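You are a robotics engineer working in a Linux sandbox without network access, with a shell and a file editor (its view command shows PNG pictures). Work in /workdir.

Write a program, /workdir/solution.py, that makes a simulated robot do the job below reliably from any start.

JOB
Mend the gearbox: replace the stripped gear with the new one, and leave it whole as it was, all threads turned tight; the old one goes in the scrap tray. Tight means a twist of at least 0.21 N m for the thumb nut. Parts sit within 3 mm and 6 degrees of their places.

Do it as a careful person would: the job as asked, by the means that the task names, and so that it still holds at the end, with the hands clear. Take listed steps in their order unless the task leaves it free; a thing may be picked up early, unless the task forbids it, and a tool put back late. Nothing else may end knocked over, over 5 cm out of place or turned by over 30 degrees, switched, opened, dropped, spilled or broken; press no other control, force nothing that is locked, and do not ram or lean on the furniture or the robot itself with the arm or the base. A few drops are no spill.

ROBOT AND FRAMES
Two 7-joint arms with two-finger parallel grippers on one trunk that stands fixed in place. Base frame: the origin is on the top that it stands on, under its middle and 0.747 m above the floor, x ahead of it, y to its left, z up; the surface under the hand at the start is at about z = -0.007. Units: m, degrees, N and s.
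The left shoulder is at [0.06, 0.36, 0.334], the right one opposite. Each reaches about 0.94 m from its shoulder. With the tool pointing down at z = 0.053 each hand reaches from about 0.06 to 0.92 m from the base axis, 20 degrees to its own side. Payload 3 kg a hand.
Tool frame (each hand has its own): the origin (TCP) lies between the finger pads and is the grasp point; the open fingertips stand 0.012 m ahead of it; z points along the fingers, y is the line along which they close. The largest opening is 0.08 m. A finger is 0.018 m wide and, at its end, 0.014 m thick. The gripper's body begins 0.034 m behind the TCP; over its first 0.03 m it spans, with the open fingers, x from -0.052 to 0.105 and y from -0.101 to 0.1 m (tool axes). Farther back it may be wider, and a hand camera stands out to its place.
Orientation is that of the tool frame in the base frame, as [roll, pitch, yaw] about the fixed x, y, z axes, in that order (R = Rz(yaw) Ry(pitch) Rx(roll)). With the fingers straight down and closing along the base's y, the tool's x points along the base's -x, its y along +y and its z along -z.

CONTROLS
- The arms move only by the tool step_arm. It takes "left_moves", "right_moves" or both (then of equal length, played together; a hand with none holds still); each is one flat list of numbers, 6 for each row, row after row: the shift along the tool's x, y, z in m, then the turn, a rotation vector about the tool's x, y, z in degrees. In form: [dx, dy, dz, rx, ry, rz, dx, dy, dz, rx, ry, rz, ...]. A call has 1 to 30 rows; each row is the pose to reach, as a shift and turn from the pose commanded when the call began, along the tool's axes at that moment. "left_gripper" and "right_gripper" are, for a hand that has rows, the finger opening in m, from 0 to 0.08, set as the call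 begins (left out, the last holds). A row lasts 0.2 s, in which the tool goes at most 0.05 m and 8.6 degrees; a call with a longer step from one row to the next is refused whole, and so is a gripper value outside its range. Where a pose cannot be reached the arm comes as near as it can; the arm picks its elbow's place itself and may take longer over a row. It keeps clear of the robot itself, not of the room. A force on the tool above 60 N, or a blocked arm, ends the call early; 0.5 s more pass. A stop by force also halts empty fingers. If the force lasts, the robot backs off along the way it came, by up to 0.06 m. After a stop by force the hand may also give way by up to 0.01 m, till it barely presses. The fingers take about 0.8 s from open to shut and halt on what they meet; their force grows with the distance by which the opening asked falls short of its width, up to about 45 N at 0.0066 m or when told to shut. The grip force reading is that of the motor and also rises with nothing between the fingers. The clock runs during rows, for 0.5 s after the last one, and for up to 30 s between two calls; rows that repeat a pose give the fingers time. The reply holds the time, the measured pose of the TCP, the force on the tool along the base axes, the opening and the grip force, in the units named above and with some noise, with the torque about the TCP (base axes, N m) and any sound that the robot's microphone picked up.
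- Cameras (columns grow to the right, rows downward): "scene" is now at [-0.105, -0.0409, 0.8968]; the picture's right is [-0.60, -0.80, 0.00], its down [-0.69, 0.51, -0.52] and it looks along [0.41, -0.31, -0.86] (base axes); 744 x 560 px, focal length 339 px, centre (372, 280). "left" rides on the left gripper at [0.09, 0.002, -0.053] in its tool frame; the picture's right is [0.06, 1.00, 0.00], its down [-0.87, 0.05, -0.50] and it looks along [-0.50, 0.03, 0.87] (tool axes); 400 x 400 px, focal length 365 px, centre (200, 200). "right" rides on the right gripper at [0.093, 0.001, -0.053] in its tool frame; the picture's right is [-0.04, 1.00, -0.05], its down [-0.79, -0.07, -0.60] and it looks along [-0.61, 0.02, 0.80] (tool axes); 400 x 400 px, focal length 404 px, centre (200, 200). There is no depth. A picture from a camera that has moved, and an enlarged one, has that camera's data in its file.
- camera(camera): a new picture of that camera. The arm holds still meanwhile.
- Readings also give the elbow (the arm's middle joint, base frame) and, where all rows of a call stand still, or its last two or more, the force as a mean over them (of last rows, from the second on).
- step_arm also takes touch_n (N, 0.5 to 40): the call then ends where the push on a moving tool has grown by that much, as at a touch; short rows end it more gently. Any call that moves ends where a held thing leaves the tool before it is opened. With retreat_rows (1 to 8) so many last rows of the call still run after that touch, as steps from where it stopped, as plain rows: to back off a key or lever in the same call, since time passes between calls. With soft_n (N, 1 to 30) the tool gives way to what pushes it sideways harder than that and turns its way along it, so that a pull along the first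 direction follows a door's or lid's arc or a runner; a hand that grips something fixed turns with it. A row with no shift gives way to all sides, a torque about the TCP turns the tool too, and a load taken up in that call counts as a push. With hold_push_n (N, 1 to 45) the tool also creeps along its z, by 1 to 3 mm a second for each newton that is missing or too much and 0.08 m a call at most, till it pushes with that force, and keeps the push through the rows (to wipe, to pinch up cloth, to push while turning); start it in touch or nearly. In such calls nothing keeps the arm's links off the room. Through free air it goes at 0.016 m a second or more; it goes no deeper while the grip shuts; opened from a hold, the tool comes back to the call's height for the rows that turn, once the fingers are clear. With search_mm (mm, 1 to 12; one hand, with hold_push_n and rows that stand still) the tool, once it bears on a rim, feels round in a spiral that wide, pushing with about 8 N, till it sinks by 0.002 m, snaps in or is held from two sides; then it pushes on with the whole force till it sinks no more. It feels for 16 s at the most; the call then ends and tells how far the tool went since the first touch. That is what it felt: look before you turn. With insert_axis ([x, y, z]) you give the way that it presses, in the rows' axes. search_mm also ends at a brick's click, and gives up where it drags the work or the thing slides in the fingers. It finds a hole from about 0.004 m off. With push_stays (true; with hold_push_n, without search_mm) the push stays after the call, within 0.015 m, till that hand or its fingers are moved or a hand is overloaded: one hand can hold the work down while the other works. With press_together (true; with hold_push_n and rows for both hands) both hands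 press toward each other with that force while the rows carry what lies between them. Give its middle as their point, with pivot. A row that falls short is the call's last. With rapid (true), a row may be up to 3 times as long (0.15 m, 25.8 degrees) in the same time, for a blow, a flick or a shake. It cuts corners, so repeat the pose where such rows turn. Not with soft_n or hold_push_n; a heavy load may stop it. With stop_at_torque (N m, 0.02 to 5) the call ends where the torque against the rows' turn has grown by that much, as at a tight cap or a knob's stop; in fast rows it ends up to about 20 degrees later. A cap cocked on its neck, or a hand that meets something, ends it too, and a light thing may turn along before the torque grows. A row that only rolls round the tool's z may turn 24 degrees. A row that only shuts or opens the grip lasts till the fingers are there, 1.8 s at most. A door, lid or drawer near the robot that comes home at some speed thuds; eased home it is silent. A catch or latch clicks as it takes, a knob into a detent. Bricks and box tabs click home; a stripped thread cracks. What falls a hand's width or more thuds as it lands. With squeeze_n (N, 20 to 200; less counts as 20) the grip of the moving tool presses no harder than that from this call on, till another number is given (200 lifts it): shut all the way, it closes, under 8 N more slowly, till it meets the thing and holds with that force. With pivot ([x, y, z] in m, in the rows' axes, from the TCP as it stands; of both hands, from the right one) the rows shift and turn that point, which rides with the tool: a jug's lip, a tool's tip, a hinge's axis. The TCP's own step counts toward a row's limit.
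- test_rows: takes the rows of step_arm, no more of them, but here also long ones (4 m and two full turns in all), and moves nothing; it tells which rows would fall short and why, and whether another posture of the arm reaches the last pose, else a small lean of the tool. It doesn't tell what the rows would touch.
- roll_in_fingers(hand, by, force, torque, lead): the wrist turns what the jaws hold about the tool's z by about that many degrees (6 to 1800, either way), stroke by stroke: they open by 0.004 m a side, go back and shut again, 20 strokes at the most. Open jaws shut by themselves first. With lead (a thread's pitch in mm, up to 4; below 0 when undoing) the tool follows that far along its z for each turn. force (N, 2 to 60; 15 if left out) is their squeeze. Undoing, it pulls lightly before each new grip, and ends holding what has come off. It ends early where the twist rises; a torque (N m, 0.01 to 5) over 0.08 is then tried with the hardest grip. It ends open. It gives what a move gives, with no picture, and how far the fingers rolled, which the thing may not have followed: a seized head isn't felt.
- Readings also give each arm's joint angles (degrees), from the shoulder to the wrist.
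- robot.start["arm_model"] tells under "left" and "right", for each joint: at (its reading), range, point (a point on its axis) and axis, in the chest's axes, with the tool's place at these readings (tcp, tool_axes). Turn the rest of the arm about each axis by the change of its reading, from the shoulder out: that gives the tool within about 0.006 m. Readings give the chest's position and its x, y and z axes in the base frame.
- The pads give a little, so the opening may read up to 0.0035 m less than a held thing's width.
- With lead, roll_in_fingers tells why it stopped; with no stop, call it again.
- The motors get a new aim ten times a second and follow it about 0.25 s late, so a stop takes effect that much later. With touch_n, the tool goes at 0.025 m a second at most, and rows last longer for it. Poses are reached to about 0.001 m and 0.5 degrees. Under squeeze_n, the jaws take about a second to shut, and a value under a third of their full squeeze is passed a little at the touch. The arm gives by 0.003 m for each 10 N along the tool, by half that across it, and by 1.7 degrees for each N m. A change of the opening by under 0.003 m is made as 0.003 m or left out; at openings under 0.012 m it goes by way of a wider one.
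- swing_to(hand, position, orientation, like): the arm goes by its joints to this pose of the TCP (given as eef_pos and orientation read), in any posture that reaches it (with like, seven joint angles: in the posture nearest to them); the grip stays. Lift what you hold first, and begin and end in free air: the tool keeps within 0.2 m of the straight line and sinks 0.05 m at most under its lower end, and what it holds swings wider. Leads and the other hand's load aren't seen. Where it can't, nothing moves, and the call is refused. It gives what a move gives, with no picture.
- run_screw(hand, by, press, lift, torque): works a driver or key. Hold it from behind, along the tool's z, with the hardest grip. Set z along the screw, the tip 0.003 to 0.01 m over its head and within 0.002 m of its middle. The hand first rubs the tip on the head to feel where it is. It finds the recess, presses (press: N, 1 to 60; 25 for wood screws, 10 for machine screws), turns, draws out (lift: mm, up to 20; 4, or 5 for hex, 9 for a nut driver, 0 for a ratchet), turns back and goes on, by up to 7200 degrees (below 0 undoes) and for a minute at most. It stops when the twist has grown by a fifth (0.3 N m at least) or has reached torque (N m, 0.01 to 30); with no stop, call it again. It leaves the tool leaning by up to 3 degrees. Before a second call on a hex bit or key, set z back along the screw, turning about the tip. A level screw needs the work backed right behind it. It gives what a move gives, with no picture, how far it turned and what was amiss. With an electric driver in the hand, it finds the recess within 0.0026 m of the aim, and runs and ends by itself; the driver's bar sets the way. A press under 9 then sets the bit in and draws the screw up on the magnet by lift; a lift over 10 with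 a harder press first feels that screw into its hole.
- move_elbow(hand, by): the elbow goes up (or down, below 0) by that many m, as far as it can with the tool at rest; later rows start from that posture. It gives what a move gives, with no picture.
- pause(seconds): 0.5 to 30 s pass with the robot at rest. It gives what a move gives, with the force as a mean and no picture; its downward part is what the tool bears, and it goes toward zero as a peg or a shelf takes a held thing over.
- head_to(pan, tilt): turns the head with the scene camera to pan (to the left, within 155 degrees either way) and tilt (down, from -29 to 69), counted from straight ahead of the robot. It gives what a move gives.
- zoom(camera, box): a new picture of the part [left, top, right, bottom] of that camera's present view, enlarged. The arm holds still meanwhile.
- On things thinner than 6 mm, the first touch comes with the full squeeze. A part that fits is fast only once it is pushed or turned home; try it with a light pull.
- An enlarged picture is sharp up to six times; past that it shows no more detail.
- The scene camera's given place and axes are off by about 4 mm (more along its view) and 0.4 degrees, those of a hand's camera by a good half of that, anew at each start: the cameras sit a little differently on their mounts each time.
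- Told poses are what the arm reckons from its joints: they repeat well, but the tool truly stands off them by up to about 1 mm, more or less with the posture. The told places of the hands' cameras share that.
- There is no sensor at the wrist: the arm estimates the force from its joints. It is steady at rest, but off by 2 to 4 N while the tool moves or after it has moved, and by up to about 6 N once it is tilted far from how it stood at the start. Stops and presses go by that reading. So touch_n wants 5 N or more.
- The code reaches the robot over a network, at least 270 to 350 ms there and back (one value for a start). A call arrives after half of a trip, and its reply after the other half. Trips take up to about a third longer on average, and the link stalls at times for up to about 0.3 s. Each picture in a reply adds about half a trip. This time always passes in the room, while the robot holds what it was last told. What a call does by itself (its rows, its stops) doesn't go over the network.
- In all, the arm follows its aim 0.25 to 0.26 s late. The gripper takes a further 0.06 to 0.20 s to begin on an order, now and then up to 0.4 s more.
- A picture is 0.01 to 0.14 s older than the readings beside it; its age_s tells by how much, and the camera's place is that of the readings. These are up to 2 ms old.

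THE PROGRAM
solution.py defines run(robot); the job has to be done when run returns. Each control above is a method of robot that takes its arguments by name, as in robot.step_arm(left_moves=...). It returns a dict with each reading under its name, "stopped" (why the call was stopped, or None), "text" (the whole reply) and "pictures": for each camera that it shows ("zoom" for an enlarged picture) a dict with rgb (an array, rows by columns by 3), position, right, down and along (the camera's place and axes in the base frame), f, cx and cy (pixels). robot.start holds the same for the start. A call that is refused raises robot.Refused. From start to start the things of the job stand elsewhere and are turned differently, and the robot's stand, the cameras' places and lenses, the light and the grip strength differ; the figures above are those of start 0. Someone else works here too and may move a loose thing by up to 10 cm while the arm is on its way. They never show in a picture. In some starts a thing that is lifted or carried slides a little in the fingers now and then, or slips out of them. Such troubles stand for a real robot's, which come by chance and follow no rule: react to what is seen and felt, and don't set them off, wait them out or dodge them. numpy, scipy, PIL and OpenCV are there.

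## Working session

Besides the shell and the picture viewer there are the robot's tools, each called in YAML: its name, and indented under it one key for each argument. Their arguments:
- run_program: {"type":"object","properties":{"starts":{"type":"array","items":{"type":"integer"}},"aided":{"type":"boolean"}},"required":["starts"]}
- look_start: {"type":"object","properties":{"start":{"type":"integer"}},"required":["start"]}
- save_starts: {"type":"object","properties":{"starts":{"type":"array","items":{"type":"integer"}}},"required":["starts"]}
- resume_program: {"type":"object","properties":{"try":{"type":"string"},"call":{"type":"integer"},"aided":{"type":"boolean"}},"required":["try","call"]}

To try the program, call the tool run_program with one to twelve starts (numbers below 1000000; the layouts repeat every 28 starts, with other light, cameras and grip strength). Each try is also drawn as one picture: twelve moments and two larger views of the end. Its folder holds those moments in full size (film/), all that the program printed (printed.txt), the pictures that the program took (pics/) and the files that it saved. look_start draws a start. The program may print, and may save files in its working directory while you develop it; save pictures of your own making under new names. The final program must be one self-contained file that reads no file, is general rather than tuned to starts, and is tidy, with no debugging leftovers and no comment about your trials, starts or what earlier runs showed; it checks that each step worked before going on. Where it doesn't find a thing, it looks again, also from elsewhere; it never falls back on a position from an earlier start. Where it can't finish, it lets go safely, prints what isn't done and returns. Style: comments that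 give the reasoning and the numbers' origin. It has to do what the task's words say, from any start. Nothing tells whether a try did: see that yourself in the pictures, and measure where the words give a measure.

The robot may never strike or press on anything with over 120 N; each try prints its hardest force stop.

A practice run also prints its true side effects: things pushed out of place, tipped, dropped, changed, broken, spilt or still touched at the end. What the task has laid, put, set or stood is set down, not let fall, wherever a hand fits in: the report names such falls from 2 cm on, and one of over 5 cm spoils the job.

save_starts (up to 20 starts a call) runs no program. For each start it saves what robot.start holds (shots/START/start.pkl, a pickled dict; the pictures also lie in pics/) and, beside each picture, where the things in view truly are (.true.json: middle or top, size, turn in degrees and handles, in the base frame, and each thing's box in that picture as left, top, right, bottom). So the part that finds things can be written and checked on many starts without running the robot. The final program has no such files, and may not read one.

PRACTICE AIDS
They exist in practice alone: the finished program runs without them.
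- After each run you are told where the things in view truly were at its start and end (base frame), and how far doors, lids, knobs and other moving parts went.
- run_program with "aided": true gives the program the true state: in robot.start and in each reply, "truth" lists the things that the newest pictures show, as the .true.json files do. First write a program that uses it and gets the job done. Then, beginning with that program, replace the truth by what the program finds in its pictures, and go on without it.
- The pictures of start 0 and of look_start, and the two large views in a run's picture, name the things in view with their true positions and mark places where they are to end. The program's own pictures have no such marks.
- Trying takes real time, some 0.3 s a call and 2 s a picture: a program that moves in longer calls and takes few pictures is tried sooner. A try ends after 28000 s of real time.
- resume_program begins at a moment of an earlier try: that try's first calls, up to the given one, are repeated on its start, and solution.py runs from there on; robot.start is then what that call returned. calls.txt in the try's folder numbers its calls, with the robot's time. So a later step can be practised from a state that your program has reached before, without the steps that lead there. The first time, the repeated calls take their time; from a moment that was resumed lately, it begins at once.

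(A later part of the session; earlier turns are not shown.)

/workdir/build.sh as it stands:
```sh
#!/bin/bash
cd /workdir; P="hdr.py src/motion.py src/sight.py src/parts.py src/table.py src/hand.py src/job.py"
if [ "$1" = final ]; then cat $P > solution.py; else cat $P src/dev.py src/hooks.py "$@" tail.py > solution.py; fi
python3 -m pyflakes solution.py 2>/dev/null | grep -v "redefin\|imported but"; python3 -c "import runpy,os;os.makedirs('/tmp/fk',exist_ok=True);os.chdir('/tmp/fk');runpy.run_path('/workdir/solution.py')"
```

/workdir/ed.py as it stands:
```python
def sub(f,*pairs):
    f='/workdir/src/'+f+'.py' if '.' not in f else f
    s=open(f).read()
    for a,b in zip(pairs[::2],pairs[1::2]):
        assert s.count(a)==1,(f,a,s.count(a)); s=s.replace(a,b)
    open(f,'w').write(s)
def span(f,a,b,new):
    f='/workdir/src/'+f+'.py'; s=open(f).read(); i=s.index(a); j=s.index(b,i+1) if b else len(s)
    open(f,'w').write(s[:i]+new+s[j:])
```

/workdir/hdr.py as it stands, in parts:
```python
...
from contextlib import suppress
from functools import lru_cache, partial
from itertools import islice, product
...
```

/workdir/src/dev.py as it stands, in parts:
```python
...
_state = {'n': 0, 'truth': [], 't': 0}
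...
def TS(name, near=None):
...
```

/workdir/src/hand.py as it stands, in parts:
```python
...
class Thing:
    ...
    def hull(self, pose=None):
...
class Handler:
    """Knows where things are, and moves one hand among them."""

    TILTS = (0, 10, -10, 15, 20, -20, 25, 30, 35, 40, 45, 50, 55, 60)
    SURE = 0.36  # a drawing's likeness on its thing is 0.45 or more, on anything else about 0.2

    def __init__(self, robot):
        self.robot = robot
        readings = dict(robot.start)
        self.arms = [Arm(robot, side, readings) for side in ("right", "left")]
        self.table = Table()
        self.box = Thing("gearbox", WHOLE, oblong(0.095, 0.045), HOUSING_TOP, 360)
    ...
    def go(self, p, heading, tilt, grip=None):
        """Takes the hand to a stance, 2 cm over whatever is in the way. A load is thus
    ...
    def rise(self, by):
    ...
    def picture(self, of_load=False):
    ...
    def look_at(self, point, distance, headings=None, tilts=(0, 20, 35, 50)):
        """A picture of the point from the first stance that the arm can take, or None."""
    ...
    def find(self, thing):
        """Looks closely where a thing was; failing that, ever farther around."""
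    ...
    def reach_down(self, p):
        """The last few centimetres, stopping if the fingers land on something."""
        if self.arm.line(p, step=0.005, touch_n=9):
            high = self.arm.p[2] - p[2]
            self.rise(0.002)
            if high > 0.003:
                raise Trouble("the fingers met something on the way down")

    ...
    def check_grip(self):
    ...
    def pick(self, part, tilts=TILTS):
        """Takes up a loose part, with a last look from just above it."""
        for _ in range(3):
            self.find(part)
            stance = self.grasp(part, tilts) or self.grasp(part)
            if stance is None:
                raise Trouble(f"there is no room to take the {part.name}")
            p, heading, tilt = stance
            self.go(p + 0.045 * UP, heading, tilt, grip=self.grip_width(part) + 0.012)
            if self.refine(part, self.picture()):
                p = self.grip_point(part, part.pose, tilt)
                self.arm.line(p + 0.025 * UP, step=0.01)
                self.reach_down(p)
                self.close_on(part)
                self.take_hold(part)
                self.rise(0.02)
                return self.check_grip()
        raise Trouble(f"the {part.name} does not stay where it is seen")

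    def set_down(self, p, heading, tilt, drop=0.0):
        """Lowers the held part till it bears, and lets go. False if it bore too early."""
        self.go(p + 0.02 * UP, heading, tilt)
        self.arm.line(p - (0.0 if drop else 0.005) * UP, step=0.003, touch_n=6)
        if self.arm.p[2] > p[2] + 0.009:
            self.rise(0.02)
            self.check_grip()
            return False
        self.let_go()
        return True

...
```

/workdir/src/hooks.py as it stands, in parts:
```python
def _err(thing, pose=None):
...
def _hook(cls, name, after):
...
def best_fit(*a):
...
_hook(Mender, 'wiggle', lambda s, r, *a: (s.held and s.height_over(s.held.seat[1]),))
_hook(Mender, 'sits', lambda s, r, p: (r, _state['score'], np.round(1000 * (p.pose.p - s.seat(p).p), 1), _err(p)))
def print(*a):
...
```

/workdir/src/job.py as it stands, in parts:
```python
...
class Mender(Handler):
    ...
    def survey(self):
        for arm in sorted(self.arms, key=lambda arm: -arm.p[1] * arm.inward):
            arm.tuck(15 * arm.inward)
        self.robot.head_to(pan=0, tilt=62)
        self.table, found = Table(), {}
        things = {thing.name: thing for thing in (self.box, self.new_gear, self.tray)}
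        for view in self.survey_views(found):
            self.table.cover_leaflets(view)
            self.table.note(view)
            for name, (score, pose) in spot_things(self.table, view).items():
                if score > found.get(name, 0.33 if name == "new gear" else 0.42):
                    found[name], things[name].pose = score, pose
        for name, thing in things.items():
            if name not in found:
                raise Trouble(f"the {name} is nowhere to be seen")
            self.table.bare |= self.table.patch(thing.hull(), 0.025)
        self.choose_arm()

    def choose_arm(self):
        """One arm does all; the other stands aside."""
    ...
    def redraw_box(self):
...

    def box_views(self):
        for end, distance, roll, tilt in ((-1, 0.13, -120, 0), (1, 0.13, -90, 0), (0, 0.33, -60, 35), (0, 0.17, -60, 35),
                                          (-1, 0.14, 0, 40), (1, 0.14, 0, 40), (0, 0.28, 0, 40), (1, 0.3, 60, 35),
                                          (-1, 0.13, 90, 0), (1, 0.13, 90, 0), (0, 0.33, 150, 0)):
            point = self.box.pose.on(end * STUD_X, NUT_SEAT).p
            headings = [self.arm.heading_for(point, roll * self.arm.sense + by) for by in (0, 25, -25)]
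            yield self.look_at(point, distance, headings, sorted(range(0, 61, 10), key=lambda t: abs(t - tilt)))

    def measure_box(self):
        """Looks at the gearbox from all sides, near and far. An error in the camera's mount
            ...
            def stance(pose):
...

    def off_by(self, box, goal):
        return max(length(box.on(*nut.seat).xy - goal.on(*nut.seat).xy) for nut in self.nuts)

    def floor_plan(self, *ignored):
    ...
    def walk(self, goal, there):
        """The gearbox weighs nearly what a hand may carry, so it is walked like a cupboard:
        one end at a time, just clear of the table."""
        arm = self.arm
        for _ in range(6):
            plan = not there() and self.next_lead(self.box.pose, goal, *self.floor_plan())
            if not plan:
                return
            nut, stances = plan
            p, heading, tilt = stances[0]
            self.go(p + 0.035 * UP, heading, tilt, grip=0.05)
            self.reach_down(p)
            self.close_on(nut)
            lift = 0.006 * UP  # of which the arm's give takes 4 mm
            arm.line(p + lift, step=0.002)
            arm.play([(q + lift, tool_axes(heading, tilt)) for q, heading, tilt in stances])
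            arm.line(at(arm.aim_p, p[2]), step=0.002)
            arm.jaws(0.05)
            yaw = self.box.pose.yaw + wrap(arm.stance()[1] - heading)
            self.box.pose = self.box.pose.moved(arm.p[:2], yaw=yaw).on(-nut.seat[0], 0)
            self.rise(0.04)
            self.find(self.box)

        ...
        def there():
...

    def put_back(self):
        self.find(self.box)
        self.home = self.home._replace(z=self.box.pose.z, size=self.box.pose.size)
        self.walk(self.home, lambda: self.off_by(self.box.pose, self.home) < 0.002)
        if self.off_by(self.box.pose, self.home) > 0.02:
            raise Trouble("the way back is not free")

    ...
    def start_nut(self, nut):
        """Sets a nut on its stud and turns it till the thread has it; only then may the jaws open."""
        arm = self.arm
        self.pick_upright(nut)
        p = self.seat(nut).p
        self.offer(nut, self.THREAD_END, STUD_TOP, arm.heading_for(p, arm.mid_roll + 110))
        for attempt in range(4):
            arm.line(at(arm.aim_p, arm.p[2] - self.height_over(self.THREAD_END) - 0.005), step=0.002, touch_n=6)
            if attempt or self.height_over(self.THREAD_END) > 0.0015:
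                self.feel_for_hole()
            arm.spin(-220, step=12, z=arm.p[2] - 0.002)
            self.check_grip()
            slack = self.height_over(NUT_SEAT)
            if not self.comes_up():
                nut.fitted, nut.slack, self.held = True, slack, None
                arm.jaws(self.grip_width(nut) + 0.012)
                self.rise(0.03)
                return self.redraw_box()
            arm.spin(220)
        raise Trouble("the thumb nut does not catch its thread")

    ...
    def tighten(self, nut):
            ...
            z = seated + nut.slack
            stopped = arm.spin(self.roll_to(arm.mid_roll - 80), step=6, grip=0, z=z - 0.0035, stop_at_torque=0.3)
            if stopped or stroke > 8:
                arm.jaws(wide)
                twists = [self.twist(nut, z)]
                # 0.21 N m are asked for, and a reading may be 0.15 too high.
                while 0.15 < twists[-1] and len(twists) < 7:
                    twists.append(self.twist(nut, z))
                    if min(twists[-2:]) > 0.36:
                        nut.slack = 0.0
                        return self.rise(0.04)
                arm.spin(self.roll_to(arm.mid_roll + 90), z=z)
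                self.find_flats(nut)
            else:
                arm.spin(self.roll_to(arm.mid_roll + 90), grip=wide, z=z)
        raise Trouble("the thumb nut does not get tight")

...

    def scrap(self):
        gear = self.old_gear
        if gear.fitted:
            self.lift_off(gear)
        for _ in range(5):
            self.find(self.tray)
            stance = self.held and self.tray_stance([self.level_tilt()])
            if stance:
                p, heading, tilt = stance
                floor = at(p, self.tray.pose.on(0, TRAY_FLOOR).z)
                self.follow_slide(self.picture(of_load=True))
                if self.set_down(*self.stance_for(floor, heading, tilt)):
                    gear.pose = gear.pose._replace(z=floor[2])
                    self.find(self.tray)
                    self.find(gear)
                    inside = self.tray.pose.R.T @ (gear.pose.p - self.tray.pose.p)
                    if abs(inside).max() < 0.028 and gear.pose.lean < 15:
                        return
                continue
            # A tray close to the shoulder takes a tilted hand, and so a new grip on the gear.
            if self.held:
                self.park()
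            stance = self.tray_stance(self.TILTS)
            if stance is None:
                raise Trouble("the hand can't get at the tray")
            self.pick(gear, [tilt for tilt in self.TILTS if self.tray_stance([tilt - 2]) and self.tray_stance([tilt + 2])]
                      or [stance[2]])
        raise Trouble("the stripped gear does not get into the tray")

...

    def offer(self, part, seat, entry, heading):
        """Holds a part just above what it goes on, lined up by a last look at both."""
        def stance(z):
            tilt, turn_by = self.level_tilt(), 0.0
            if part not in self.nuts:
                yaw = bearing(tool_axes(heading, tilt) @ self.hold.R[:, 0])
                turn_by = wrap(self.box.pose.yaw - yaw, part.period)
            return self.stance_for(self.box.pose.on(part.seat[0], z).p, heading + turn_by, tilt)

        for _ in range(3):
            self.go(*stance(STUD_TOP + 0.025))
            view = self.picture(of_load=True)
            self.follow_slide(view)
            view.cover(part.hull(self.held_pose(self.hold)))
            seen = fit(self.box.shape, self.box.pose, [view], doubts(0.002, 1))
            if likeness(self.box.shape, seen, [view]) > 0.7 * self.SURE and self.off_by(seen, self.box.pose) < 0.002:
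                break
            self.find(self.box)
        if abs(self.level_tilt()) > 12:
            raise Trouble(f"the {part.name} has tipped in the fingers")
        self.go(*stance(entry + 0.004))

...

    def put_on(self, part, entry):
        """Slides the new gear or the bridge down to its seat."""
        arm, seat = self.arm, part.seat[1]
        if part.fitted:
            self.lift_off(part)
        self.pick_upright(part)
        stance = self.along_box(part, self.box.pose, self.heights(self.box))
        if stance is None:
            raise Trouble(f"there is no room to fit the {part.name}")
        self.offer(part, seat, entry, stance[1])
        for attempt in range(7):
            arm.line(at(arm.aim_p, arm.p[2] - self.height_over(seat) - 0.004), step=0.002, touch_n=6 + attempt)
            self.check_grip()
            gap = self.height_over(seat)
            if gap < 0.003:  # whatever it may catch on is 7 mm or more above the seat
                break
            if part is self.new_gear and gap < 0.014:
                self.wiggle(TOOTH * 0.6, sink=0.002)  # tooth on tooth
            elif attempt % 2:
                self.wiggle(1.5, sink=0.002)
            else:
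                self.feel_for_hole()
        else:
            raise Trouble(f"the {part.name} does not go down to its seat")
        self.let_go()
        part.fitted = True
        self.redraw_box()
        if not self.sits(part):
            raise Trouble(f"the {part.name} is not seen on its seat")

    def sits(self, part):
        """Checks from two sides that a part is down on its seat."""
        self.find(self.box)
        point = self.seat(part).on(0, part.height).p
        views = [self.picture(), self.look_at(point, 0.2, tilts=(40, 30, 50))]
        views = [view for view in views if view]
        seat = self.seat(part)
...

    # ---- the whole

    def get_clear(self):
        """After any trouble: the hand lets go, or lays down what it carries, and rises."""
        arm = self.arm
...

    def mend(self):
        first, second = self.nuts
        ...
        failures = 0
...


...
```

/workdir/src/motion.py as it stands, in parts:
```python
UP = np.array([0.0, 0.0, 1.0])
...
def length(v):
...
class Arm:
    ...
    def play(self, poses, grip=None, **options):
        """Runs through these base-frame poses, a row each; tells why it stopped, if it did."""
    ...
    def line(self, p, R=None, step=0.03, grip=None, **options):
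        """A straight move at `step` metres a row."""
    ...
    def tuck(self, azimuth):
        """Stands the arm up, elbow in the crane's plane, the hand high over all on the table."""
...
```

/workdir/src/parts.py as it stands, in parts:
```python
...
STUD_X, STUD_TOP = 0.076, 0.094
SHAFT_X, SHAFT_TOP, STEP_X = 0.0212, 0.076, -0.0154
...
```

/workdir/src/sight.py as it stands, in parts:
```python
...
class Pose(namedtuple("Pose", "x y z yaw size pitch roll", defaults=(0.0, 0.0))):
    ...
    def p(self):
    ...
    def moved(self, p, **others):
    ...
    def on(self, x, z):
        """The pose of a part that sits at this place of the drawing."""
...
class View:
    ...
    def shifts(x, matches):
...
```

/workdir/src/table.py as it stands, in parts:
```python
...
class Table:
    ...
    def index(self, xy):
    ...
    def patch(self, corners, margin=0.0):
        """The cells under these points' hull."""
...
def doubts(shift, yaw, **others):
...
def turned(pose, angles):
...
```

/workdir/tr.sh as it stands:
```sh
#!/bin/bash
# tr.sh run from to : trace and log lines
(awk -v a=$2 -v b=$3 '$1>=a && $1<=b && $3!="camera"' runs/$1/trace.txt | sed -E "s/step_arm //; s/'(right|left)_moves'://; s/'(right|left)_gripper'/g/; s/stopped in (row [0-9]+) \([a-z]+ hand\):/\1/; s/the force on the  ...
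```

```bash
cd /workdir && cat > t.py <<'E'
from ed import *
sub('job','''            self.table.bare |= self.table.patch(thing.hull(), 0.025)
        self.choose_arm()
''','''            self.table.bare |= self.table.patch(thing.hull(), 0.025)
''',
'if min(twists[-2:]) > 0.36:','if min(twists[-2:]) > 0.36 or twists[-1] > 0.46:',
'''    def box_views(self):''','''    def find_box(self):
        """The gearbox may have swung about a nut that was turned. If both its ends are
        elsewhere, someone else has moved it, and that isn't mine to undo."""
        before = self.box.pose
        self.find(self.box)
        if min(self.shifts(before, self.box.pose)) > 0.02:
            self.home = self.home.moved(self.home.xy + self.box.pose.xy - before.xy)

    def box_views(self):''',
'''    def off_by(self, box, goal):
        return max(length(box.on(*nut.seat).xy - goal.on(*nut.seat).xy) for nut in self.nuts)
''','''    def shifts(self, box, goal):
        return [length(box.on(*nut.seat).xy - goal.on(*nut.seat).xy) for nut in self.nuts]

    def off_by(self, box, goal):
        return max(self.shifts(box, goal))
''')
s=open('src/job.py').read(); i=s.index('    def put_back'); open('src/job.py','w').write(s[:i]+s[i:].replace('self.find(self.box)','self.find_box()'))
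span('job','    def sits','    # ---- the whole','''    def height_on_seat(self, part):
        """How far above its seat a part is seen from two sides; None if it isn't there."""
        self.find_box()
        seat = self.seat(part)
        point = seat.on(0, part.height).p
        views = [self.look_at(point, 0.12 + part.radius, tilts=tilts) for tilts in ((0, 15, 30), (40, 30, 50))]
        yaws = (0,) if part is self.bridge else np.arange(3) * part.period / 3
        guesses = [guess for z in (0, 0.004, 0.008, 0.012) for guess in turned(seat.on(0, z), yaws)]
        score, pose = best_fit(part.shape, guesses, [view for view in views if view] or [self.picture()],
                               doubts(0.002, 5, z=0.003), 0.003)
        return pose.z - seat.z if score > self.SURE and length(pose.xy - seat.xy) < 0.003 else None

    def sits(self, part):
        height = self.height_on_seat(part)
        return height is not None and height < 0.0025

    def take_stock(self, part):
        """A part may have fallen back on its stud or shaft, or off it."""
        seat = self.seat(part)
        if part is not self.held and (part.fitted or length(part.pose.xy - seat.xy) < 0.03):
            height = self.height_on_seat(part)
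            part.fitted, part.slack = height is not None, max(height or 0.0, 0.0)
            part.pose = seat._replace(z=self.table.z)
            self.redraw_box()

''')
span('job','    def mend','def run','''    def attempt(self, name, step, *part):
        """Does a step; after a failure, makes sure of how things are and tries again."""
        troubles = (Trouble, self.robot.Refused)
        for failures in range(6):
            try:
                if part and failures == 3 and not self.held:
                    self.measure_box()
                if part and failures:
                    self.take_stock(*part)
                step(*part)
                return True
            except troubles as trouble:
                print(f"Trouble in {name}: {trouble}")
                with suppress(*troubles):
                    self.get_clear()
        return False

    def mend(self):
        first, second = self.nuts
        steps = [("finding the things", self.survey),
                 ("making room to work", self.make_room),
                 ("taking the first nut off", self.lay_aside, first),
                 ("taking the second nut off", self.lay_aside, second),
                 ("taking the bridge off", self.lay_aside, self.bridge),
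                 ("putting the stripped gear in the tray", self.scrap, self.old_gear),
                 ("fitting the new gear", self.put_on, self.new_gear),
                 ("fitting the bridge", self.put_on, self.bridge),
                 ("tightening the first nut", self.put_nut_on, first),
                 ("tightening the second nut", self.put_nut_on, second)]
        while steps and self.attempt(*steps[0]):
            del steps[0]
        last = ("putting the gearbox back in its place", self.put_back)
        if self.home and (self.held or not self.attempt(*last)):
            steps.append(last)
        with suppress(self.robot.Refused):
            self.arm.tuck(15 * self.arm.inward)
        print("Not done: " + "; ".join(step[0] for step in steps) if steps else "The gearbox is mended.")


''')
sub('job','''    def scrap(self):
        gear = self.old_gear
''','''    def scrap(self, gear):
''','def put_on(self, part, entry):','def put_on(self, part):',
'self.offer(part, seat, entry, stance[1])','self.offer(part, STUD_TOP if part is self.bridge else SHAFT_TOP, stance[1])',
'def offer(self, part, seat, entry, heading)','def offer(self, part, entry, heading)','self.offer(nut, self.THREAD_END, STUD_TOP','self.offer(nut, STUD_TOP',
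'''        self.walk(self.home, lambda: self.off_by(self.box.pose, self.home) < 0.002)
''','''        if all(nut.fitted for nut in self.nuts):
            self.walk(self.home, lambda: self.off_by(self.box.pose, self.home) < 0.002)
''','"the way back is not free"','"the gearbox can\'t be led back"')
sub('/workdir/hdr.py','lru_cache, partial','lru_cache')
sub('hand','self.arm.line(p, step=0.005, touch_n=9)','self.arm.line(p, step=0.0035, touch_n=9)',
'''        self.go(p + 0.02 * UP, heading, tilt)
        self.arm.line(p - (0.0 if drop else 0.005) * UP, step=0.003, touch_n=6)
''','''        self.go(p + self.CARRY * UP, heading, tilt)
        # The arm is heavy: only at a crawl does it land softly.
        heights = np.r_[np.arange(self.CARRY - 0.003, 0.008, -0.003), np.arange(0.008, 0 if drop else -0.006, -0.0014)]
        self.arm.play([(p + height * UP, self.arm.aim_R) for height in heights], touch_n=6)
        self.check_grip()
''','if self.arm.p[2] > p[2] + 0.009:','if self.arm.p[2] > p[2] + 0.01:',
'''                self.rise(0.02)
                return self.check_grip()''','''                self.rise(self.CARRY)
                return self.check_grip()''',
'''    SURE = 0.36 ''','''    CARRY = 0.032  # over the table: clear of a part or tray that someone has moved
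    SURE = 0.36 ''')
sub('hooks',"_hook(Mender, 'sits', lambda s, r, p: (r, _state['score'], np.round(1000 * (p.pose.p - s.seat(p).p), 1), _err(p)))",
"_hook(Mender, 'height_on_seat', lambda s, r, p: ('sits', r, _state['score'], p.name, TS(p.name, s.seat(p).xy)))\n_hook(Mender, 'put_back', lambda s, r: [TS('thumb nut', s.seat(n).xy) for n in s.nuts] + [TS('housing')])")
E
python3 t.py; ./build.sh; ./tr.sh 018_start26 225 400 400 | grep "twist\|refine True.*gearbox\|torque grew" | cut -c1-200 | head -24;  ./tr.sh 018_start11 230 275 100 | grep -v "{" | cut -c1-130
```

```text
230 t505 refine True 0.57 gearbox err[-0.1 1.1 0.5] yaw-0.2 lean0/0
254 t549 refine True 0.54 gearbox err[-0.5 0.8 0.5] yaw0.3 lean0/0
289 666.8 {(30,[0,-0,.0035,-0,0,167.9983]),g:0,'stop_at_torque':.3} [.4094,-.2006,.085] [-180,-.2,-28.6] [-.1,.4,-1.2] [-.21,.07,-.3] .0266 28.4 [59.9,7,-32.1,158.5,13.2,15.8,-136.3] ['row 7 the torqu
293 t673 twist 0.39 T(thumb nut [0.41,-0.2,0.076] y127.0 t0) -99
296 t678 twist 0.44 T(thumb nut [0.411,-0.2,0.076] y124.0 t0) -101
299 t685 refine True 0.54 gearbox err[-0.1 0.9 0.5] yaw0.3 lean0/0
323 t731 refine True 0.54 gearbox err[-0.6 1.0 0.5] yaw0.1 lean0/0
356 835.4 {(30,[0,-0,.0037,0,0,167.9983]),g:0,'stop_at_torque':.3} [.3832,-.3447,.0853] [-179.9,.2,-46.2] [-.7,-3.6,.4] [.37,-.18,-.07] .0266 27.8 [22,-1.2,-19.7,169.3,-1.1,11.9,-130.4] ['row 5 the to
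360 t842 twist 0.33 T(thumb nut [0.383,-0.344,0.076] y153.0 t0) -101
363 t847 twist 0.39 T(thumb nut [0.383,-0.344,0.076] y150.0 t0) -101
366 t852 twist 0.52 T(thumb nut [0.383,-0.344,0.076] y147.0 t0) -104
369 t859 refine True 0.54 gearbox err[-0.7 0.4 0.5] yaw0.4 lean0/0
230 t532 refine True 0.76 thumb nut err[-0.1 -0.2 -0.2] yaw-0.1 lean0/0
232 t534 refine True 0.75 thumb nut err[0.2 -0.0 -0.2] yaw0.0 lean0/0
236 t540 see_hold 0.91 [2.9,-0.3,-1.5] thumb nut err[-1.9 -0.8 1.3] yaw0.0 lean2/0
238 t544 PRINT Trouble in tightening the first nut: the thumb nut slipped out of the fingers
242 t549 refine True 0.72 thumb nut err[-0.3 0.1 -0.2] yaw0.6 lean0/0
244 t552 refine True 0.71 thumb nut err[-0.2 -0.2 -0.2] yaw0.1 lean0/0
248 t558 see_hold 0.91 [2.6,-0.3,-1.4] thumb nut err[-2.3 -1.4 1.2] yaw0.4 lean2/0
251 t566 see_hold 0.87 [0.7,-0.2,-0.1] thumb nut err[0.4 0.5 -0.3] yaw0.6 lean1/0
252 t568 offer thumb nut err[-2.1 0.8 -1.5] yaw0.2 lean0/2 aim [-0.2,0.1] gearbox err[0.1 0.2 -0.2] yaw0.1 lean0/0
254 t577 feel_for_hole 0.0068
257 t585 comes_up False 1 [-2.3,-0.9,-6.9]
261 t591 refine True 0.65 gearbox err[0.2 0.6 -0.2] yaw-0.3 lean0/0
```

run_program:
  starts: [4,34,57,59,66,69,70,71,73,75,78,80]
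  aided: true

```text
start 4: the program ran to its end; ended at 884 s after 387 calls; force stops 0; side effects: none; picture: runs/019_start4/film.png
truly, at the start (base frame, m): gearbox housing middle [0.289, 0.188, 0.042], turned -144.0 degrees; step gear middle [0.301, 0.196, 0.047], turned -144.0 degrees; new gear middle [0.253, -0.04, 0.007], turned 134.0 degrees; gear bridge middle [0.289, 0.188, 0.069], turned -144.0 degrees; thumb nut middle [0.349, 0.231, 0.084], turned 173.0 degrees; thumb nut middle [0.229, 0.144, 0.084], turned -161.0 degrees; stripped gear middle [0.272, 0.176, 0.052], turned -144.0 degrees; scrap tray top [0.179, -0.207, 0.0], turned 26.0 degrees; gearbox leaflet middle [0.534, 0.107, 0.127], turned -80.0 degrees; scrap tray middle [0.179, -0.207, 0.01], turned 26.0 degrees
truly, at the end (base frame, m): gearbox housing middle [0.289, 0.186, 0.042], turned -144.0 degrees; step gear middle [0.301, 0.195, 0.047], turned -144.0 degrees; new gear middle [0.272, 0.174, 0.052], turned 147.0 degrees; gear bridge middle [0.289, 0.187, 0.069], turned -143.0 degrees; thumb nut middle [0.348, 0.23, 0.083], turned 160.0 degrees; thumb nut middle [0.229, 0.143, 0.083], turned 149.0 degrees; stripped gear middle [0.18, -0.207, 0.011], turned -138.0 degrees; scrap tray top [0.179, -0.207, 0.0], turned 26.0 degrees
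truly, parts that move: motor pinion turns from 0 (shut) to 360 (open) degrees: 0 at the start, 0 to 0 on the way, -0 at the end
The gearbox is mended.

start 34: the program ran to its end; ended at 32 s after 15 calls; force stops 0; side effects: none; picture: runs/019_start34/film.png
truly, at the start (base frame, m): gearbox housing middle [0.215, 0.199, 0.036], turned -70.0 degrees; step gear middle [0.21, 0.213, 0.041], turned -70.0 degrees; new gear middle [0.289, 0.03, 0.001], turned -4.0 degrees; gear bridge middle [0.215, 0.199, 0.063], turned -70.0 degrees; thumb nut middle [0.189, 0.268, 0.079], turned -116.0 degrees; thumb nut middle [0.241, 0.13, 0.079], turned 177.0 degrees; stripped gear middle [0.222, 0.18, 0.046], turned -70.0 degrees; scrap tray top [0.268, -0.11, -0.005], turned -30.0 degrees; gearbox leaflet middle [0.483, 0.274, 0.122], turned -73.0 degrees; scrap tray middle [0.268, -0.11, 0.005], turned -30.0 degrees
truly, at the end (base frame, m): gearbox housing middle [0.215, 0.199, 0.036], turned -70.0 degrees; step gear middle [0.21, 0.213, 0.041], turned -70.0 degrees; new gear middle [0.289, 0.03, 0.001], turned -4.0 degrees; gear bridge middle [0.215, 0.199, 0.063], turned -70.0 degrees; thumb nut middle [0.189, 0.268, 0.079], turned -116.0 degrees; thumb nut middle [0.241, 0.13, 0.079], turned 177.0 degrees; stripped gear middle [0.222, 0.18, 0.046], turned -70.0 degrees; scrap tray top [0.268, -0.11, -0.005], turned -30.0 degrees
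truly, parts that move: motor pinion turns from 0 (shut) to 360 (open) degrees: 0 at the start, 0 to 0 on the way, 0 at the end
CRASH

start 57: the program ran to its end; ended at 865 s after 207 calls; force stops 0; side effects: none; picture: runs/019_start57/film.png
truly, at the start (base frame, m): gearbox housing middle [0.232, -0.221, 0.044], turned -164.0 degrees; step gear middle [0.246, -0.217, 0.049], turned -164.0 degrees; new gear middle [0.377, -0.169, 0.009], turned -55.0 degrees; gear bridge middle [0.232, -0.221, 0.071], turned -164.0 degrees; thumb nut middle [0.303, -0.201, 0.084], turned -164.0 degrees; thumb nut middle [0.161, -0.241, 0.086], turned 107.0 degrees; stripped gear middle [0.212, -0.226, 0.054], turned -164.0 degrees; scrap tray top [0.522, -0.417, 0.002], turned -63.0 degrees; gearbox leaflet middle [0.585, -0.063, 0.139], turned -81.0 degrees; scrap tray middle [0.522, -0.417, 0.012], turned -63.0 degrees
truly, at the end (base frame, m): gearbox housing middle [0.232, -0.221, 0.044], turned -164.0 degrees; step gear middle [0.246, -0.217, 0.049], turned -164.0 degrees; new gear middle [0.377, -0.169, 0.009], turned -55.0 degrees; gear bridge middle [0.232, -0.221, 0.071], turned -164.0 degrees; thumb nut middle [0.303, -0.201, 0.084], turned -164.0 degrees; thumb nut middle [0.161, -0.241, 0.086], turned 107.0 degrees; stripped gear middle [0.212, -0.226, 0.054], turned -164.0 degrees; scrap tray top [0.522, -0.417, 0.002], turned -63.0 degrees
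truly, parts that move: motor pinion turns from 0 (shut) to 360 (open) degrees: -0 at the start, -0 to -0 on the way, -0 at the end
Not done: making room to work; taking the first nut off; tak

start 59: the program ran to its end; ended at 1036 s after 460 calls; force stops 0; side effects: none; picture: runs/019_start59/film.png
truly, at the start (base frame, m): gearbox housing middle [0.167, 0.012, 0.046], turned -86.0 degrees; step gear middle [0.166, 0.028, 0.051], turned -86.0 degrees; new gear middle [0.43, -0.182, 0.009], turned 97.0 degrees; gear bridge middle [0.167, 0.012, 0.075], turned -86.0 degrees; thumb nut middle [0.161, 0.09, 0.09], turned -148.0 degrees; thumb nut middle [0.172, -0.065, 0.09], turned 127.0 degrees; stripped gear middle [0.168, -0.009, 0.056], turned -86.0 degrees; scrap tray top [0.231, -0.265, 0.002], turned -99.0 degrees; gearbox leaflet middle [0.574, -0.186, 0.129], turned -93.0 degrees; scrap tray middle [0.231, -0.265, 0.012], turned -99.0 degrees
truly, at the end (base frame, m): gearbox housing middle [0.167, 0.012, 0.046], turned -86.0 degrees; step gear middle [0.166, 0.027, 0.051], turned -86.0 degrees; new gear middle [0.169, -0.01, 0.056], turned -128.0 degrees; gear bridge middle [0.167, 0.012, 0.075], turned -86.0 degrees; thumb nut middle [0.161, 0.089, 0.089], turned 110.0 degrees; thumb nut middle [0.173, -0.065, 0.089], turned 131.0 degrees; stripped gear middle [0.229, -0.266, 0.013], turned 53.0 degrees; scrap tray top [0.231, -0.265, 0.002], turned -99.0 degrees
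truly, parts that move: motor pinion turns from 0 (shut) to 360 (open) degrees: 0 at the start, 0 to 0 on the way, 0 at the end
The gearbox is mended.

start 66: the program ran to its end; ended at 575 s after 269 calls; force stops 0; side effects: none; picture: runs/019_start66/film.png
truly, at the start (base frame, m): gearbox housing middle [0.185, -0.04, 0.042], turned -83.0 degrees; step gear middle [0.183, -0.025, 0.047], turned -83.0 degrees; new gear middle [0.351, -0.087, 0.006], turned -71.0 degrees; gear bridge middle [0.185, -0.04, 0.069], turned -83.0 degrees; thumb nut middle [0.176, 0.034, 0.084], turned -118.0 degrees; thumb nut middle [0.194, -0.113, 0.082], turned -83.0 degrees; stripped gear middle [0.187, -0.06, 0.051], turned -83.0 degrees; scrap tray top [0.275, -0.3, 0.0], turned -14.0 degrees; gearbox leaflet middle [0.588, -0.073, 0.134], turned -96.0 degrees; scrap tray middle [0.275, -0.3, 0.011], turned -14.0 degrees
truly, at the end (base frame, m): gearbox housing middle [0.213, -0.001, 0.042], turned -82.0 degrees; step gear middle [0.211, 0.014, 0.047], turned -82.0 degrees; new gear middle [0.405, -0.129, 0.006], turned -170.0 degrees; gear bridge middle [0.212, -0.001, 0.069], turned -82.0 degrees; thumb nut middle [0.234, 0.19, 0.004], turned -159.0 degrees; thumb nut middle [0.363, -0.078, 0.004], turned -134.0 degrees; stripped gear middle [0.215, -0.021, 0.051], turned -82.0 degrees; scrap tray top [0.275, -0.3, 0.0], turned -14.0 degrees
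truly, parts that move: motor pinion turns from 0 (shut) to 360 (open) degrees: -0 at the start, -0 to -0 on the way, 0 at the end
Not done: taking the second nut off; taking the bridge off;

start 69: the program ran to its end; ended at 1079 s after 471 calls; force stops 0; side effects: none; picture: runs/019_start69/film.png
truly, at the start (base frame, m): gearbox housing middle [0.281, -0.274, 0.045], turned -50.0 degrees; step gear middle [0.271, -0.262, 0.05], turned -50.0 degrees; new gear middle [0.411, -0.208, 0.007], turned -179.0 degrees; gear bridge middle [0.281, -0.274, 0.074], turned -50.0 degrees; thumb nut middle [0.23, -0.213, 0.089], turned -50.0 degrees; thumb nut middle [0.332, -0.336, 0.089], turned -50.0 degrees; stripped gear middle [0.295, -0.291, 0.055], turned -50.0 degrees; gearbox leaflet middle [0.592, -0.14, 0.137], turned -92.0 degrees; scrap tray middle [0.29, -0.488, 0.011], turned -106.0 degrees
truly, at the end (base frame, m): gearbox housing middle [0.281, -0.275, 0.045], turned -50.0 degrees; step gear middle [0.271, -0.262, 0.05], turned -51.0 degrees; new gear middle [0.296, -0.292, 0.055], turned 143.0 degrees; gear bridge middle [0.281, -0.275, 0.074], turned -51.0 degrees; thumb nut middle [0.231, -0.213, 0.089], turned -134.0 degrees; thumb nut middle [0.332, -0.336, 0.089], turned -174.0 degrees; stripped gear middle [0.29, -0.486, 0.011], turned -68.0 degrees; scrap tray top [0.29, -0.488, 0.0], turned -106.0 degrees
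truly, parts that move: motor pinion turns from 0 (shut) to 360 (open) degrees: -0 at the start, -0 to -0 on the way, -0 at the end
The gearbox is mended.

start 70: the program ran to its end; ended at 1229 s after 526 calls; force stops 0; side effects: none; picture: runs/019_start70/film.png
truly, at the start (base frame, m): gearbox housing middle [0.222, -0.203, 0.045], turned -49.0 degrees; step gear middle [0.211, -0.19, 0.05], turned -49.0 degrees; gear bridge middle [0.222, -0.203, 0.075], turned -49.0 degrees; thumb nut middle [0.169, -0.141, 0.092], turned -31.0 degrees; thumb nut middle [0.276, -0.265, 0.092], turned 118.0 degrees; stripped gear middle [0.237, -0.22, 0.056], turned -49.0 degrees; gearbox leaflet middle [0.534, -0.405, 0.132], turned -96.0 degrees
truly, at the end (base frame, m): gearbox housing middle [0.221, -0.202, 0.045], turned -50.0 degrees; step gear middle [0.211, -0.19, 0.05], turned -50.0 degrees; new gear middle [0.236, -0.22, 0.056], turned -174.0 degrees; gear bridge middle [0.221, -0.202, 0.075], turned -50.0 degrees; thumb nut middle [0.169, -0.14, 0.09], turned 67.0 degrees; thumb nut middle [0.274, -0.265, 0.09], turned 174.0 degrees
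truly, parts that move: motor pinion turns from 0 (shut) to 360 (open) degrees: 0 at the start, 0 to 0 on the way, -0 at the end
The gearbox is mended.

start 71: the program ran to its end; ended at 973 s after 425 calls; force stops 3, the hardest at 116 N; side effects: none; picture: runs/019_start71/film.png
truly, at the start (base frame, m): gearbox housing middle [0.398, -0.326, 0.039], turned -35.0 degrees; step gear middle [0.385, -0.317, 0.044], turned -35.0 degrees; new gear middle [0.341, -0.707, 0.003], turned 70.0 degrees; gear bridge middle [0.398, -0.326, 0.067], turned -35.0 degrees; thumb nut middle [0.336, -0.282, 0.081], turned 142.0 degrees; thumb nut middle [0.459, -0.37, 0.081], turned 77.0 degrees; stripped gear middle [0.415, -0.338, 0.049], turned -35.0 degrees; scrap tray top [0.433, -0.656, -0.004], turned 138.0 degrees; scrap tray middle [0.433, -0.656, 0.006], turned 138.0 degrees; gearbox leaflet middle [0.65, -0.551, 0.13], turned -87.0 degrees
truly, at the end (base frame, m): gearbox housing middle [0.397, -0.326, 0.039], turned -35.0 degrees; step gear middle [0.385, -0.318, 0.044], turned -35.0 degrees; new gear middle [0.415, -0.338, 0.049], turned -132.0 degrees; gear bridge middle [0.397, -0.326, 0.067], turned -35.0 degrees; thumb nut middle [0.335, -0.283, 0.08], turned 142.0 degrees; thumb nut middle [0.459, -0.369, 0.08], turned 125.0 degrees; stripped gear middle [0.433, -0.654, 0.006], turned 168.0 degrees; scrap tray top [0.434, -0.656, -0.004], turned 138.0 degrees
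truly, parts that move: motor pinion turns from 0 (shut) to 360 (open) degrees: 0 at the start, 0 to 0 on the way, 0 at the end
The gearbox is mended.

start 73: the program ran to its end; ended at 1224 s after 547 calls; force stops 0; side effects: none; picture: runs/019_start73/film.png
truly, at the start (base frame, m): gearbox housing middle [0.169, -0.165, 0.041], turned -47.0 degrees; step gear middle [0.159, -0.154, 0.046], turned -47.0 degrees; new gear middle [0.338, -0.241, 0.006], turned 177.0 degrees; gear bridge middle [0.169, -0.165, 0.068], turned -47.0 degrees; thumb nut middle [0.119, -0.112, 0.082], turned 75.0 degrees; thumb nut middle [0.22, -0.218, 0.084], turned -72.0 degrees; stripped gear middle [0.183, -0.18, 0.051], turned -47.0 degrees; scrap tray top [0.346, -0.371, 0.0], turned -71.0 degrees; gearbox leaflet middle [0.551, 0.007, 0.133], turned -89.0 degrees; scrap tray middle [0.346, -0.371, 0.01], turned -71.0 degrees
truly, at the end (base frame, m): gearbox housing middle [0.169, -0.166, 0.041], turned -46.0 degrees; step gear middle [0.159, -0.155, 0.046], turned -46.0 degrees; new gear middle [0.183, -0.181, 0.051], turned -73.0 degrees; gear bridge middle [0.17, -0.166, 0.068], turned -46.0 degrees; thumb nut middle [0.119, -0.113, 0.082], turned -111.0 degrees; thumb nut middle [0.22, -0.219, 0.082], turned 79.0 degrees; stripped gear middle [0.346, -0.371, 0.01], turned -142.0 degrees; scrap tray top [0.346, -0.371, 0.0], turned -71.0 degrees
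truly, parts that move: motor pinion turns from 0 (shut) to 360 (open) degrees: 0 at the start, 0 to 0 on the way, 0 at the end
The gearbox is mended.

start 75: the program ran to its end; ended at 997 s after 441 calls; force stops 0; side effects: none; picture: runs/019_start75/film.png
truly, at the start (base frame, m): gearbox housing middle [0.444, -0.257, 0.042], turned -62.0 degrees; step gear middle [0.437, -0.244, 0.047], turned -62.0 degrees; new gear middle [0.317, -0.359, 0.007], turned 137.0 degrees; gear bridge middle [0.444, -0.257, 0.07], turned -62.0 degrees; thumb nut middle [0.409, -0.192, 0.084], turned -76.0 degrees; thumb nut middle [0.479, -0.322, 0.083], turned -62.0 degrees; stripped gear middle [0.454, -0.275, 0.052], turned -62.0 degrees; scrap tray top [0.32, -0.629, 0.001], turned -89.0 degrees; scrap tray middle [0.32, -0.629, 0.012], turned -89.0 degrees; motor pinion middle [0.422, -0.216, 0.037], turned to 0.0 degrees (shut 0.0, open 360.0); gearbox leaflet middle [0.668, -0.385, 0.134], turned -87.0 degrees
truly, at the end (base frame, m): gearbox housing middle [0.444, -0.257, 0.042], turned -62.0 degrees; step gear middle [0.437, -0.244, 0.047], turned -64.0 degrees; new gear middle [0.454, -0.275, 0.052], turned -129.0 degrees; gear bridge middle [0.444, -0.258, 0.07], turned -62.0 degrees; thumb nut middle [0.41, -0.192, 0.083], turned 73.0 degrees; thumb nut middle [0.479, -0.323, 0.083], turned 175.0 degrees; stripped gear middle [0.325, -0.62, 0.011], turned 174.0 degrees; scrap tray top [0.321, -0.629, 0.001], turned -89.0 degrees
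truly, parts that move: motor pinion turns from 0 (shut) to 360 (open) degrees: 0 at the start, 0 to 0 on the way, -0 at the end
The gearbox is mended.

start 78: the program ran to its end; ended at 1035 s after 486 calls; force stops 0; side effects: drive nut is still touched; picture: runs/019_start78/film.png
truly, at the start (base frame, m): gearbox housing middle [0.276, -0.234, 0.042], turned -66.0 degrees; step gear middle [0.27, -0.221, 0.047], turned -66.0 degrees; new gear middle [0.344, -0.437, 0.007], turned -100.0 degrees; gear bridge middle [0.276, -0.234, 0.069], turned -66.0 degrees; thumb nut middle [0.247, -0.169, 0.083], turned -33.0 degrees; thumb nut middle [0.306, -0.3, 0.083], turned -147.0 degrees; stripped gear middle [0.285, -0.252, 0.052], turned -66.0 degrees; gearbox leaflet middle [0.6, -0.341, 0.141], turned -84.0 degrees; scrap tray middle [0.24, -0.653, 0.011], turned 12.0 degrees; wheel motor middle [0.297, 0.231, 0.023], turned -84.0 degrees
truly, at the end (base frame, m): gearbox housing middle [0.261, -0.169, 0.042], turned -154.0 degrees; step gear middle [0.275, -0.163, 0.047], turned -153.0 degrees; new gear middle [0.244, -0.178, 0.052], turned -84.0 degrees; gear bridge middle [0.262, -0.169, 0.069], turned -154.0 degrees; thumb nut middle [0.326, -0.138, 0.082], turned 31.0 degrees; thumb nut middle [0.369, -0.278, 0.552], turned 52.0 degrees
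truly, parts that move: motor pinion turns from 0 (shut) to 360 (open) degrees: 0 at the start, 0 to 0 on the way, 0 at the end
Not done: tightening the second nut; putting the gearbox bac

start 80: the program ran to its end; ended at 1088 s after 477 calls; force stops 0; side effects: none; picture: runs/019_start80/film.png
truly, at the start (base frame, m): gearbox housing middle [0.314, 0.251, 0.037], turned -56.0 degrees; step gear middle [0.306, 0.263, 0.042], turned -56.0 degrees; new gear middle [0.311, -0.114, 0.001], turned -122.0 degrees; gear bridge middle [0.314, 0.251, 0.065], turned -56.0 degrees; thumb nut middle [0.273, 0.314, 0.079], turned -56.0 degrees; thumb nut middle [0.356, 0.188, 0.08], turned -120.0 degrees; stripped gear middle [0.326, 0.233, 0.047], turned -56.0 degrees; scrap tray top [0.496, -0.021, -0.006], turned -67.0 degrees; scrap tray middle [0.496, -0.021, 0.004], turned -67.0 degrees; gearbox leaflet middle [0.516, 0.266, 0.117], turned -82.0 degrees
truly, at the end (base frame, m): gearbox housing middle [0.317, 0.249, 0.037], turned -58.0 degrees; step gear middle [0.309, 0.262, 0.042], turned -54.0 degrees; new gear middle [0.328, 0.232, 0.047], turned -19.0 degrees; gear bridge middle [0.316, 0.25, 0.065], turned -57.0 degrees; thumb nut middle [0.277, 0.313, 0.079], turned 102.0 degrees; thumb nut middle [0.357, 0.186, 0.079], turned 142.0 degrees; stripped gear middle [0.494, -0.021, 0.005], turned -135.0 degrees; scrap tray top [0.496, -0.021, -0.006], turned -67.0 degrees
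truly, parts that move: motor pinion turns from 0 (shut) to 360 (open) degrees: -0 at the start, -2 to -0 on the way, -2 at the end
The gearbox is mended.
```

```bash
cd /workdir && python3 sm.py 019 | head -70
```

```text
== 019_start34 feel 0 wig 0 park 0 tw 
   15 t32 work_place left None
   TypeError: <lambda>() takes 2 positional arguments but 3 were given
== 019_start4 feel 0 wig 0 park 5 tw 0.42 0.52 | 0.08 0.48 0.36 0.78 |
   205 t452 refine False 0.16 bridge err[57.9 17.5 -0.2] yaw1.4 lean0/0
   207 t455 refine False 0.13 bridge err[57.9 17.5 -0.2] yaw1.4 lean0/0
   211 t466 confirm True 0.83 bridge err[-0.5 -0.7 -0.2] yaw0.3 lean0/0
   298 t673 Trouble in tightening the second nut: the right arm did not get to its place (None)
== 019_start57 feel 0 wig 0 park 0 tw 
   19 t48 refine False 0.31 gearbox err[-2.0 -5.2 -3.0] yaw-0.0 lean0/0
   23 t63 confirm False 0.3 gearbox err[-0.8 0.2 -3.0] yaw-0.4 lean0/0
   27 t80 confirm False 0.31 gearbox err[1.3 1.1 -3.0] yaw179.7 lean0/0
   31 t100 confirm False 0.28 gearbox err[3.2 0.7 -3.0] yaw-1.2 lean0/0
   35 t118 confirm False 0.26 gearbox err[1.0 -0.5 -3.0] yaw-0.6 lean0/0
   39 t136 confirm False 0.32 gearbox err[1.0 -1.0 -3.0] yaw-0.9 lean0/0
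   43 t155 confirm False 0.27 gearbox err[4.8 1.9 -3.0] yaw179.5 lean0/0
   52 t209 Trouble in making room to work: the right arm did not get to its place (None)
   56 t218 refine False 0.31 gearbox err[-2.0 -5.2 -3.0] yaw-0.0 lean0/0
   60 t231 confirm False 0.3 gearbox err[-0.8 0.4 -3.0] yaw-0.4 lean0/0
   64 t248 confirm False 0.31 gearbox err[1.9 -0.4 -3.0] yaw-0.6 lean0/0
   68 t267 confirm False 0.28 gearbox err[3.2 0.9 -3.0] yaw-1.1 lean0/0
   72 t284 confirm False 0.27 gearbox err[1.3 -0.8 -3.0] yaw-0.6 lean0/0
   76 t302 confirm False 0.31 gearbox err[1.1 -1.0 -3.0] yaw-0.8 lean0/0
   80 t320 confirm False 0.3 gearbox err[5.4 2.2 -3.0] yaw179.4 lean0/0
   90 t374 Trouble in making room to work: the right arm did not get to its place (None)
   94 t382 refine False 0.31 gearbox err[-2.0 -5.2 -3.0] yaw-0.0 lean0/0
   98 t397 confirm False 0.32 gearbox err[3.2 -0.5 -3.0] yaw-0.5 lean0/0
   102 t413 confirm False 0.3 gearbox err[1.8 1.0 -3.0] yaw179.7 lean0/0
   106 t431 confirm False 0.24 gearbox err[1.3 -0.4 -3.0] yaw-0.8 lean0/0
   110 t448 confirm False 0.27 gearbox err[1.2 -1.0 -3.0] yaw-0.6 lean0/0
   114 t465 confirm False 0.31 gearbox err[-0.1 -1.1 -3.0] yaw-0.9 lean0/0
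   118 t484 confirm False 0.27 gearbox err[5.5 2.0 -3.0] yaw179.3 lean0/0
   127 t533 Trouble in making room to work: the right arm did not get to its place (None)
   131 t542 refine False 0.32 gearbox err[-2.0 -5.2 -3.0] yaw-0.0 lean0/0
   135 t555 confirm False 0.29 gearbox err[-0.2 0.3 -3.0] yaw0.0 lean0/0
   139 t572 confirm False 0.31 gearbox err[2.1 1.1 -3.0] yaw179.7 lean0/0
   143 t590 confirm False 0.24 gearbox err[1.1 0.0 -3.0] yaw-1.1 lean0/0
   147 t607 confirm False 0.26 gearbox err[1.1 -0.9 -3.0] yaw-0.6 lean0/0
   151 t624 confirm False 0.31 gearbox err[1.0 -0.8 -3.0] yaw-0.9 lean0/0
   155 t642 confirm False 0.26 gearbox err[5.6 2.1 -3.0] yaw179.4 lean0/0
   165 t695 Trouble in making room to work: the right arm did not get to its place (None)
   169 t704 refine False 0.3 gearbox err[-2.0 -5.2 -3.0] yaw-0.0 lean0/0
   173 t718 confirm False 0.34 gearbox err[5.3 -0.0 -3.0] yaw-0.5 lean0/0
   177 t734 confirm False 0.29 gearbox err[6.1 1.9 -3.0] yaw179.2 lean0/0
   181 t751 confirm False 0.24 gearbox err[3.6 -0.3 -3.0] yaw179.5 lean0/0
   185 t768 confirm False 0.27 gearbox err[1.2 -0.7 -3.0] yaw-0.7 lean0/0
   189 t785 confirm False 0.33 gearbox err[-1.4 -0.1 -3.0] yaw179.6 lean0/0
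   193 t802 confirm False 0.28 gearbox err[5.8 1.9 -3.0] yaw179.3 lean0/0
   202 t856 Trouble in making room to work: the right arm did not get to its place (None)
   205 t860 Trouble in making room to work: the right arm did not get to its place (None)
   207 t865 Not done: making room to work; taking the first nut off; taking the second nut off; taking the bridge off; putting 
== 019_start59 feel 0 wig 0 park 5 tw 0.04 0.56 0.65 | 0.03 0.49 0.66 |
== 019_start66 feel 0 wig 0 park 1 tw |
   183 t423 Trouble in taking the second nut off: the thumb nut slipped out of the fingers
   187 t432 refine False 0.22 thumb nut err[-95.1 48.1 0.2] yaw-8.3 lean0/0
   191 t443 confirm True 0.41 thumb nut err[-133.5 4.2 47.9] yaw-8.3 lean84/0
   191 t443 Trouble in taking the second nut off: there is no room to take the thumb nut
   199 t454 height_on_seat sits None 0.24 thumb nut T(thumb nut [0.363,-0.078,0.004] y-134.0 t0)
   201 t457 refine False 0.21 thumb nut err[-140.6 4.1 0.2] yaw-8.3 lean0/0
   205 t469 confirm True 0.67 thumb nut err[-0.4 -0.1 0.2] yaw0.5 lean0/0
   205 t469 Trouble in taking the second nut off: there is no room to take the thumb nut
   233 t529 Trouble in taking the second nut off: there is no room to take the thumb nut
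   237 t533 Trouble in taking the second nut off: there is no room to take the thumb nut
   241 t538 Trouble in taking the second nut off: there is no room to take the thumb nut
   245 t544 Trouble in putting the gearbox back in its place: the gearbox can't be led back
   249 t549 Trouble in putting the gearbox back in its place: the gearbox can't be led back
   253 t553 Trouble in putting the gearbox back in its place: the gearbox can't be led back
   257 t558 Trouble in putting the gearbox back in its place: the gearbox can't be led back
   261 t563 Trouble in putting the gearbox back in its place: the gearbox can't be led back
   265 t567 Trouble in putting the gearbox back in its place: the gearbox can't be led back
```

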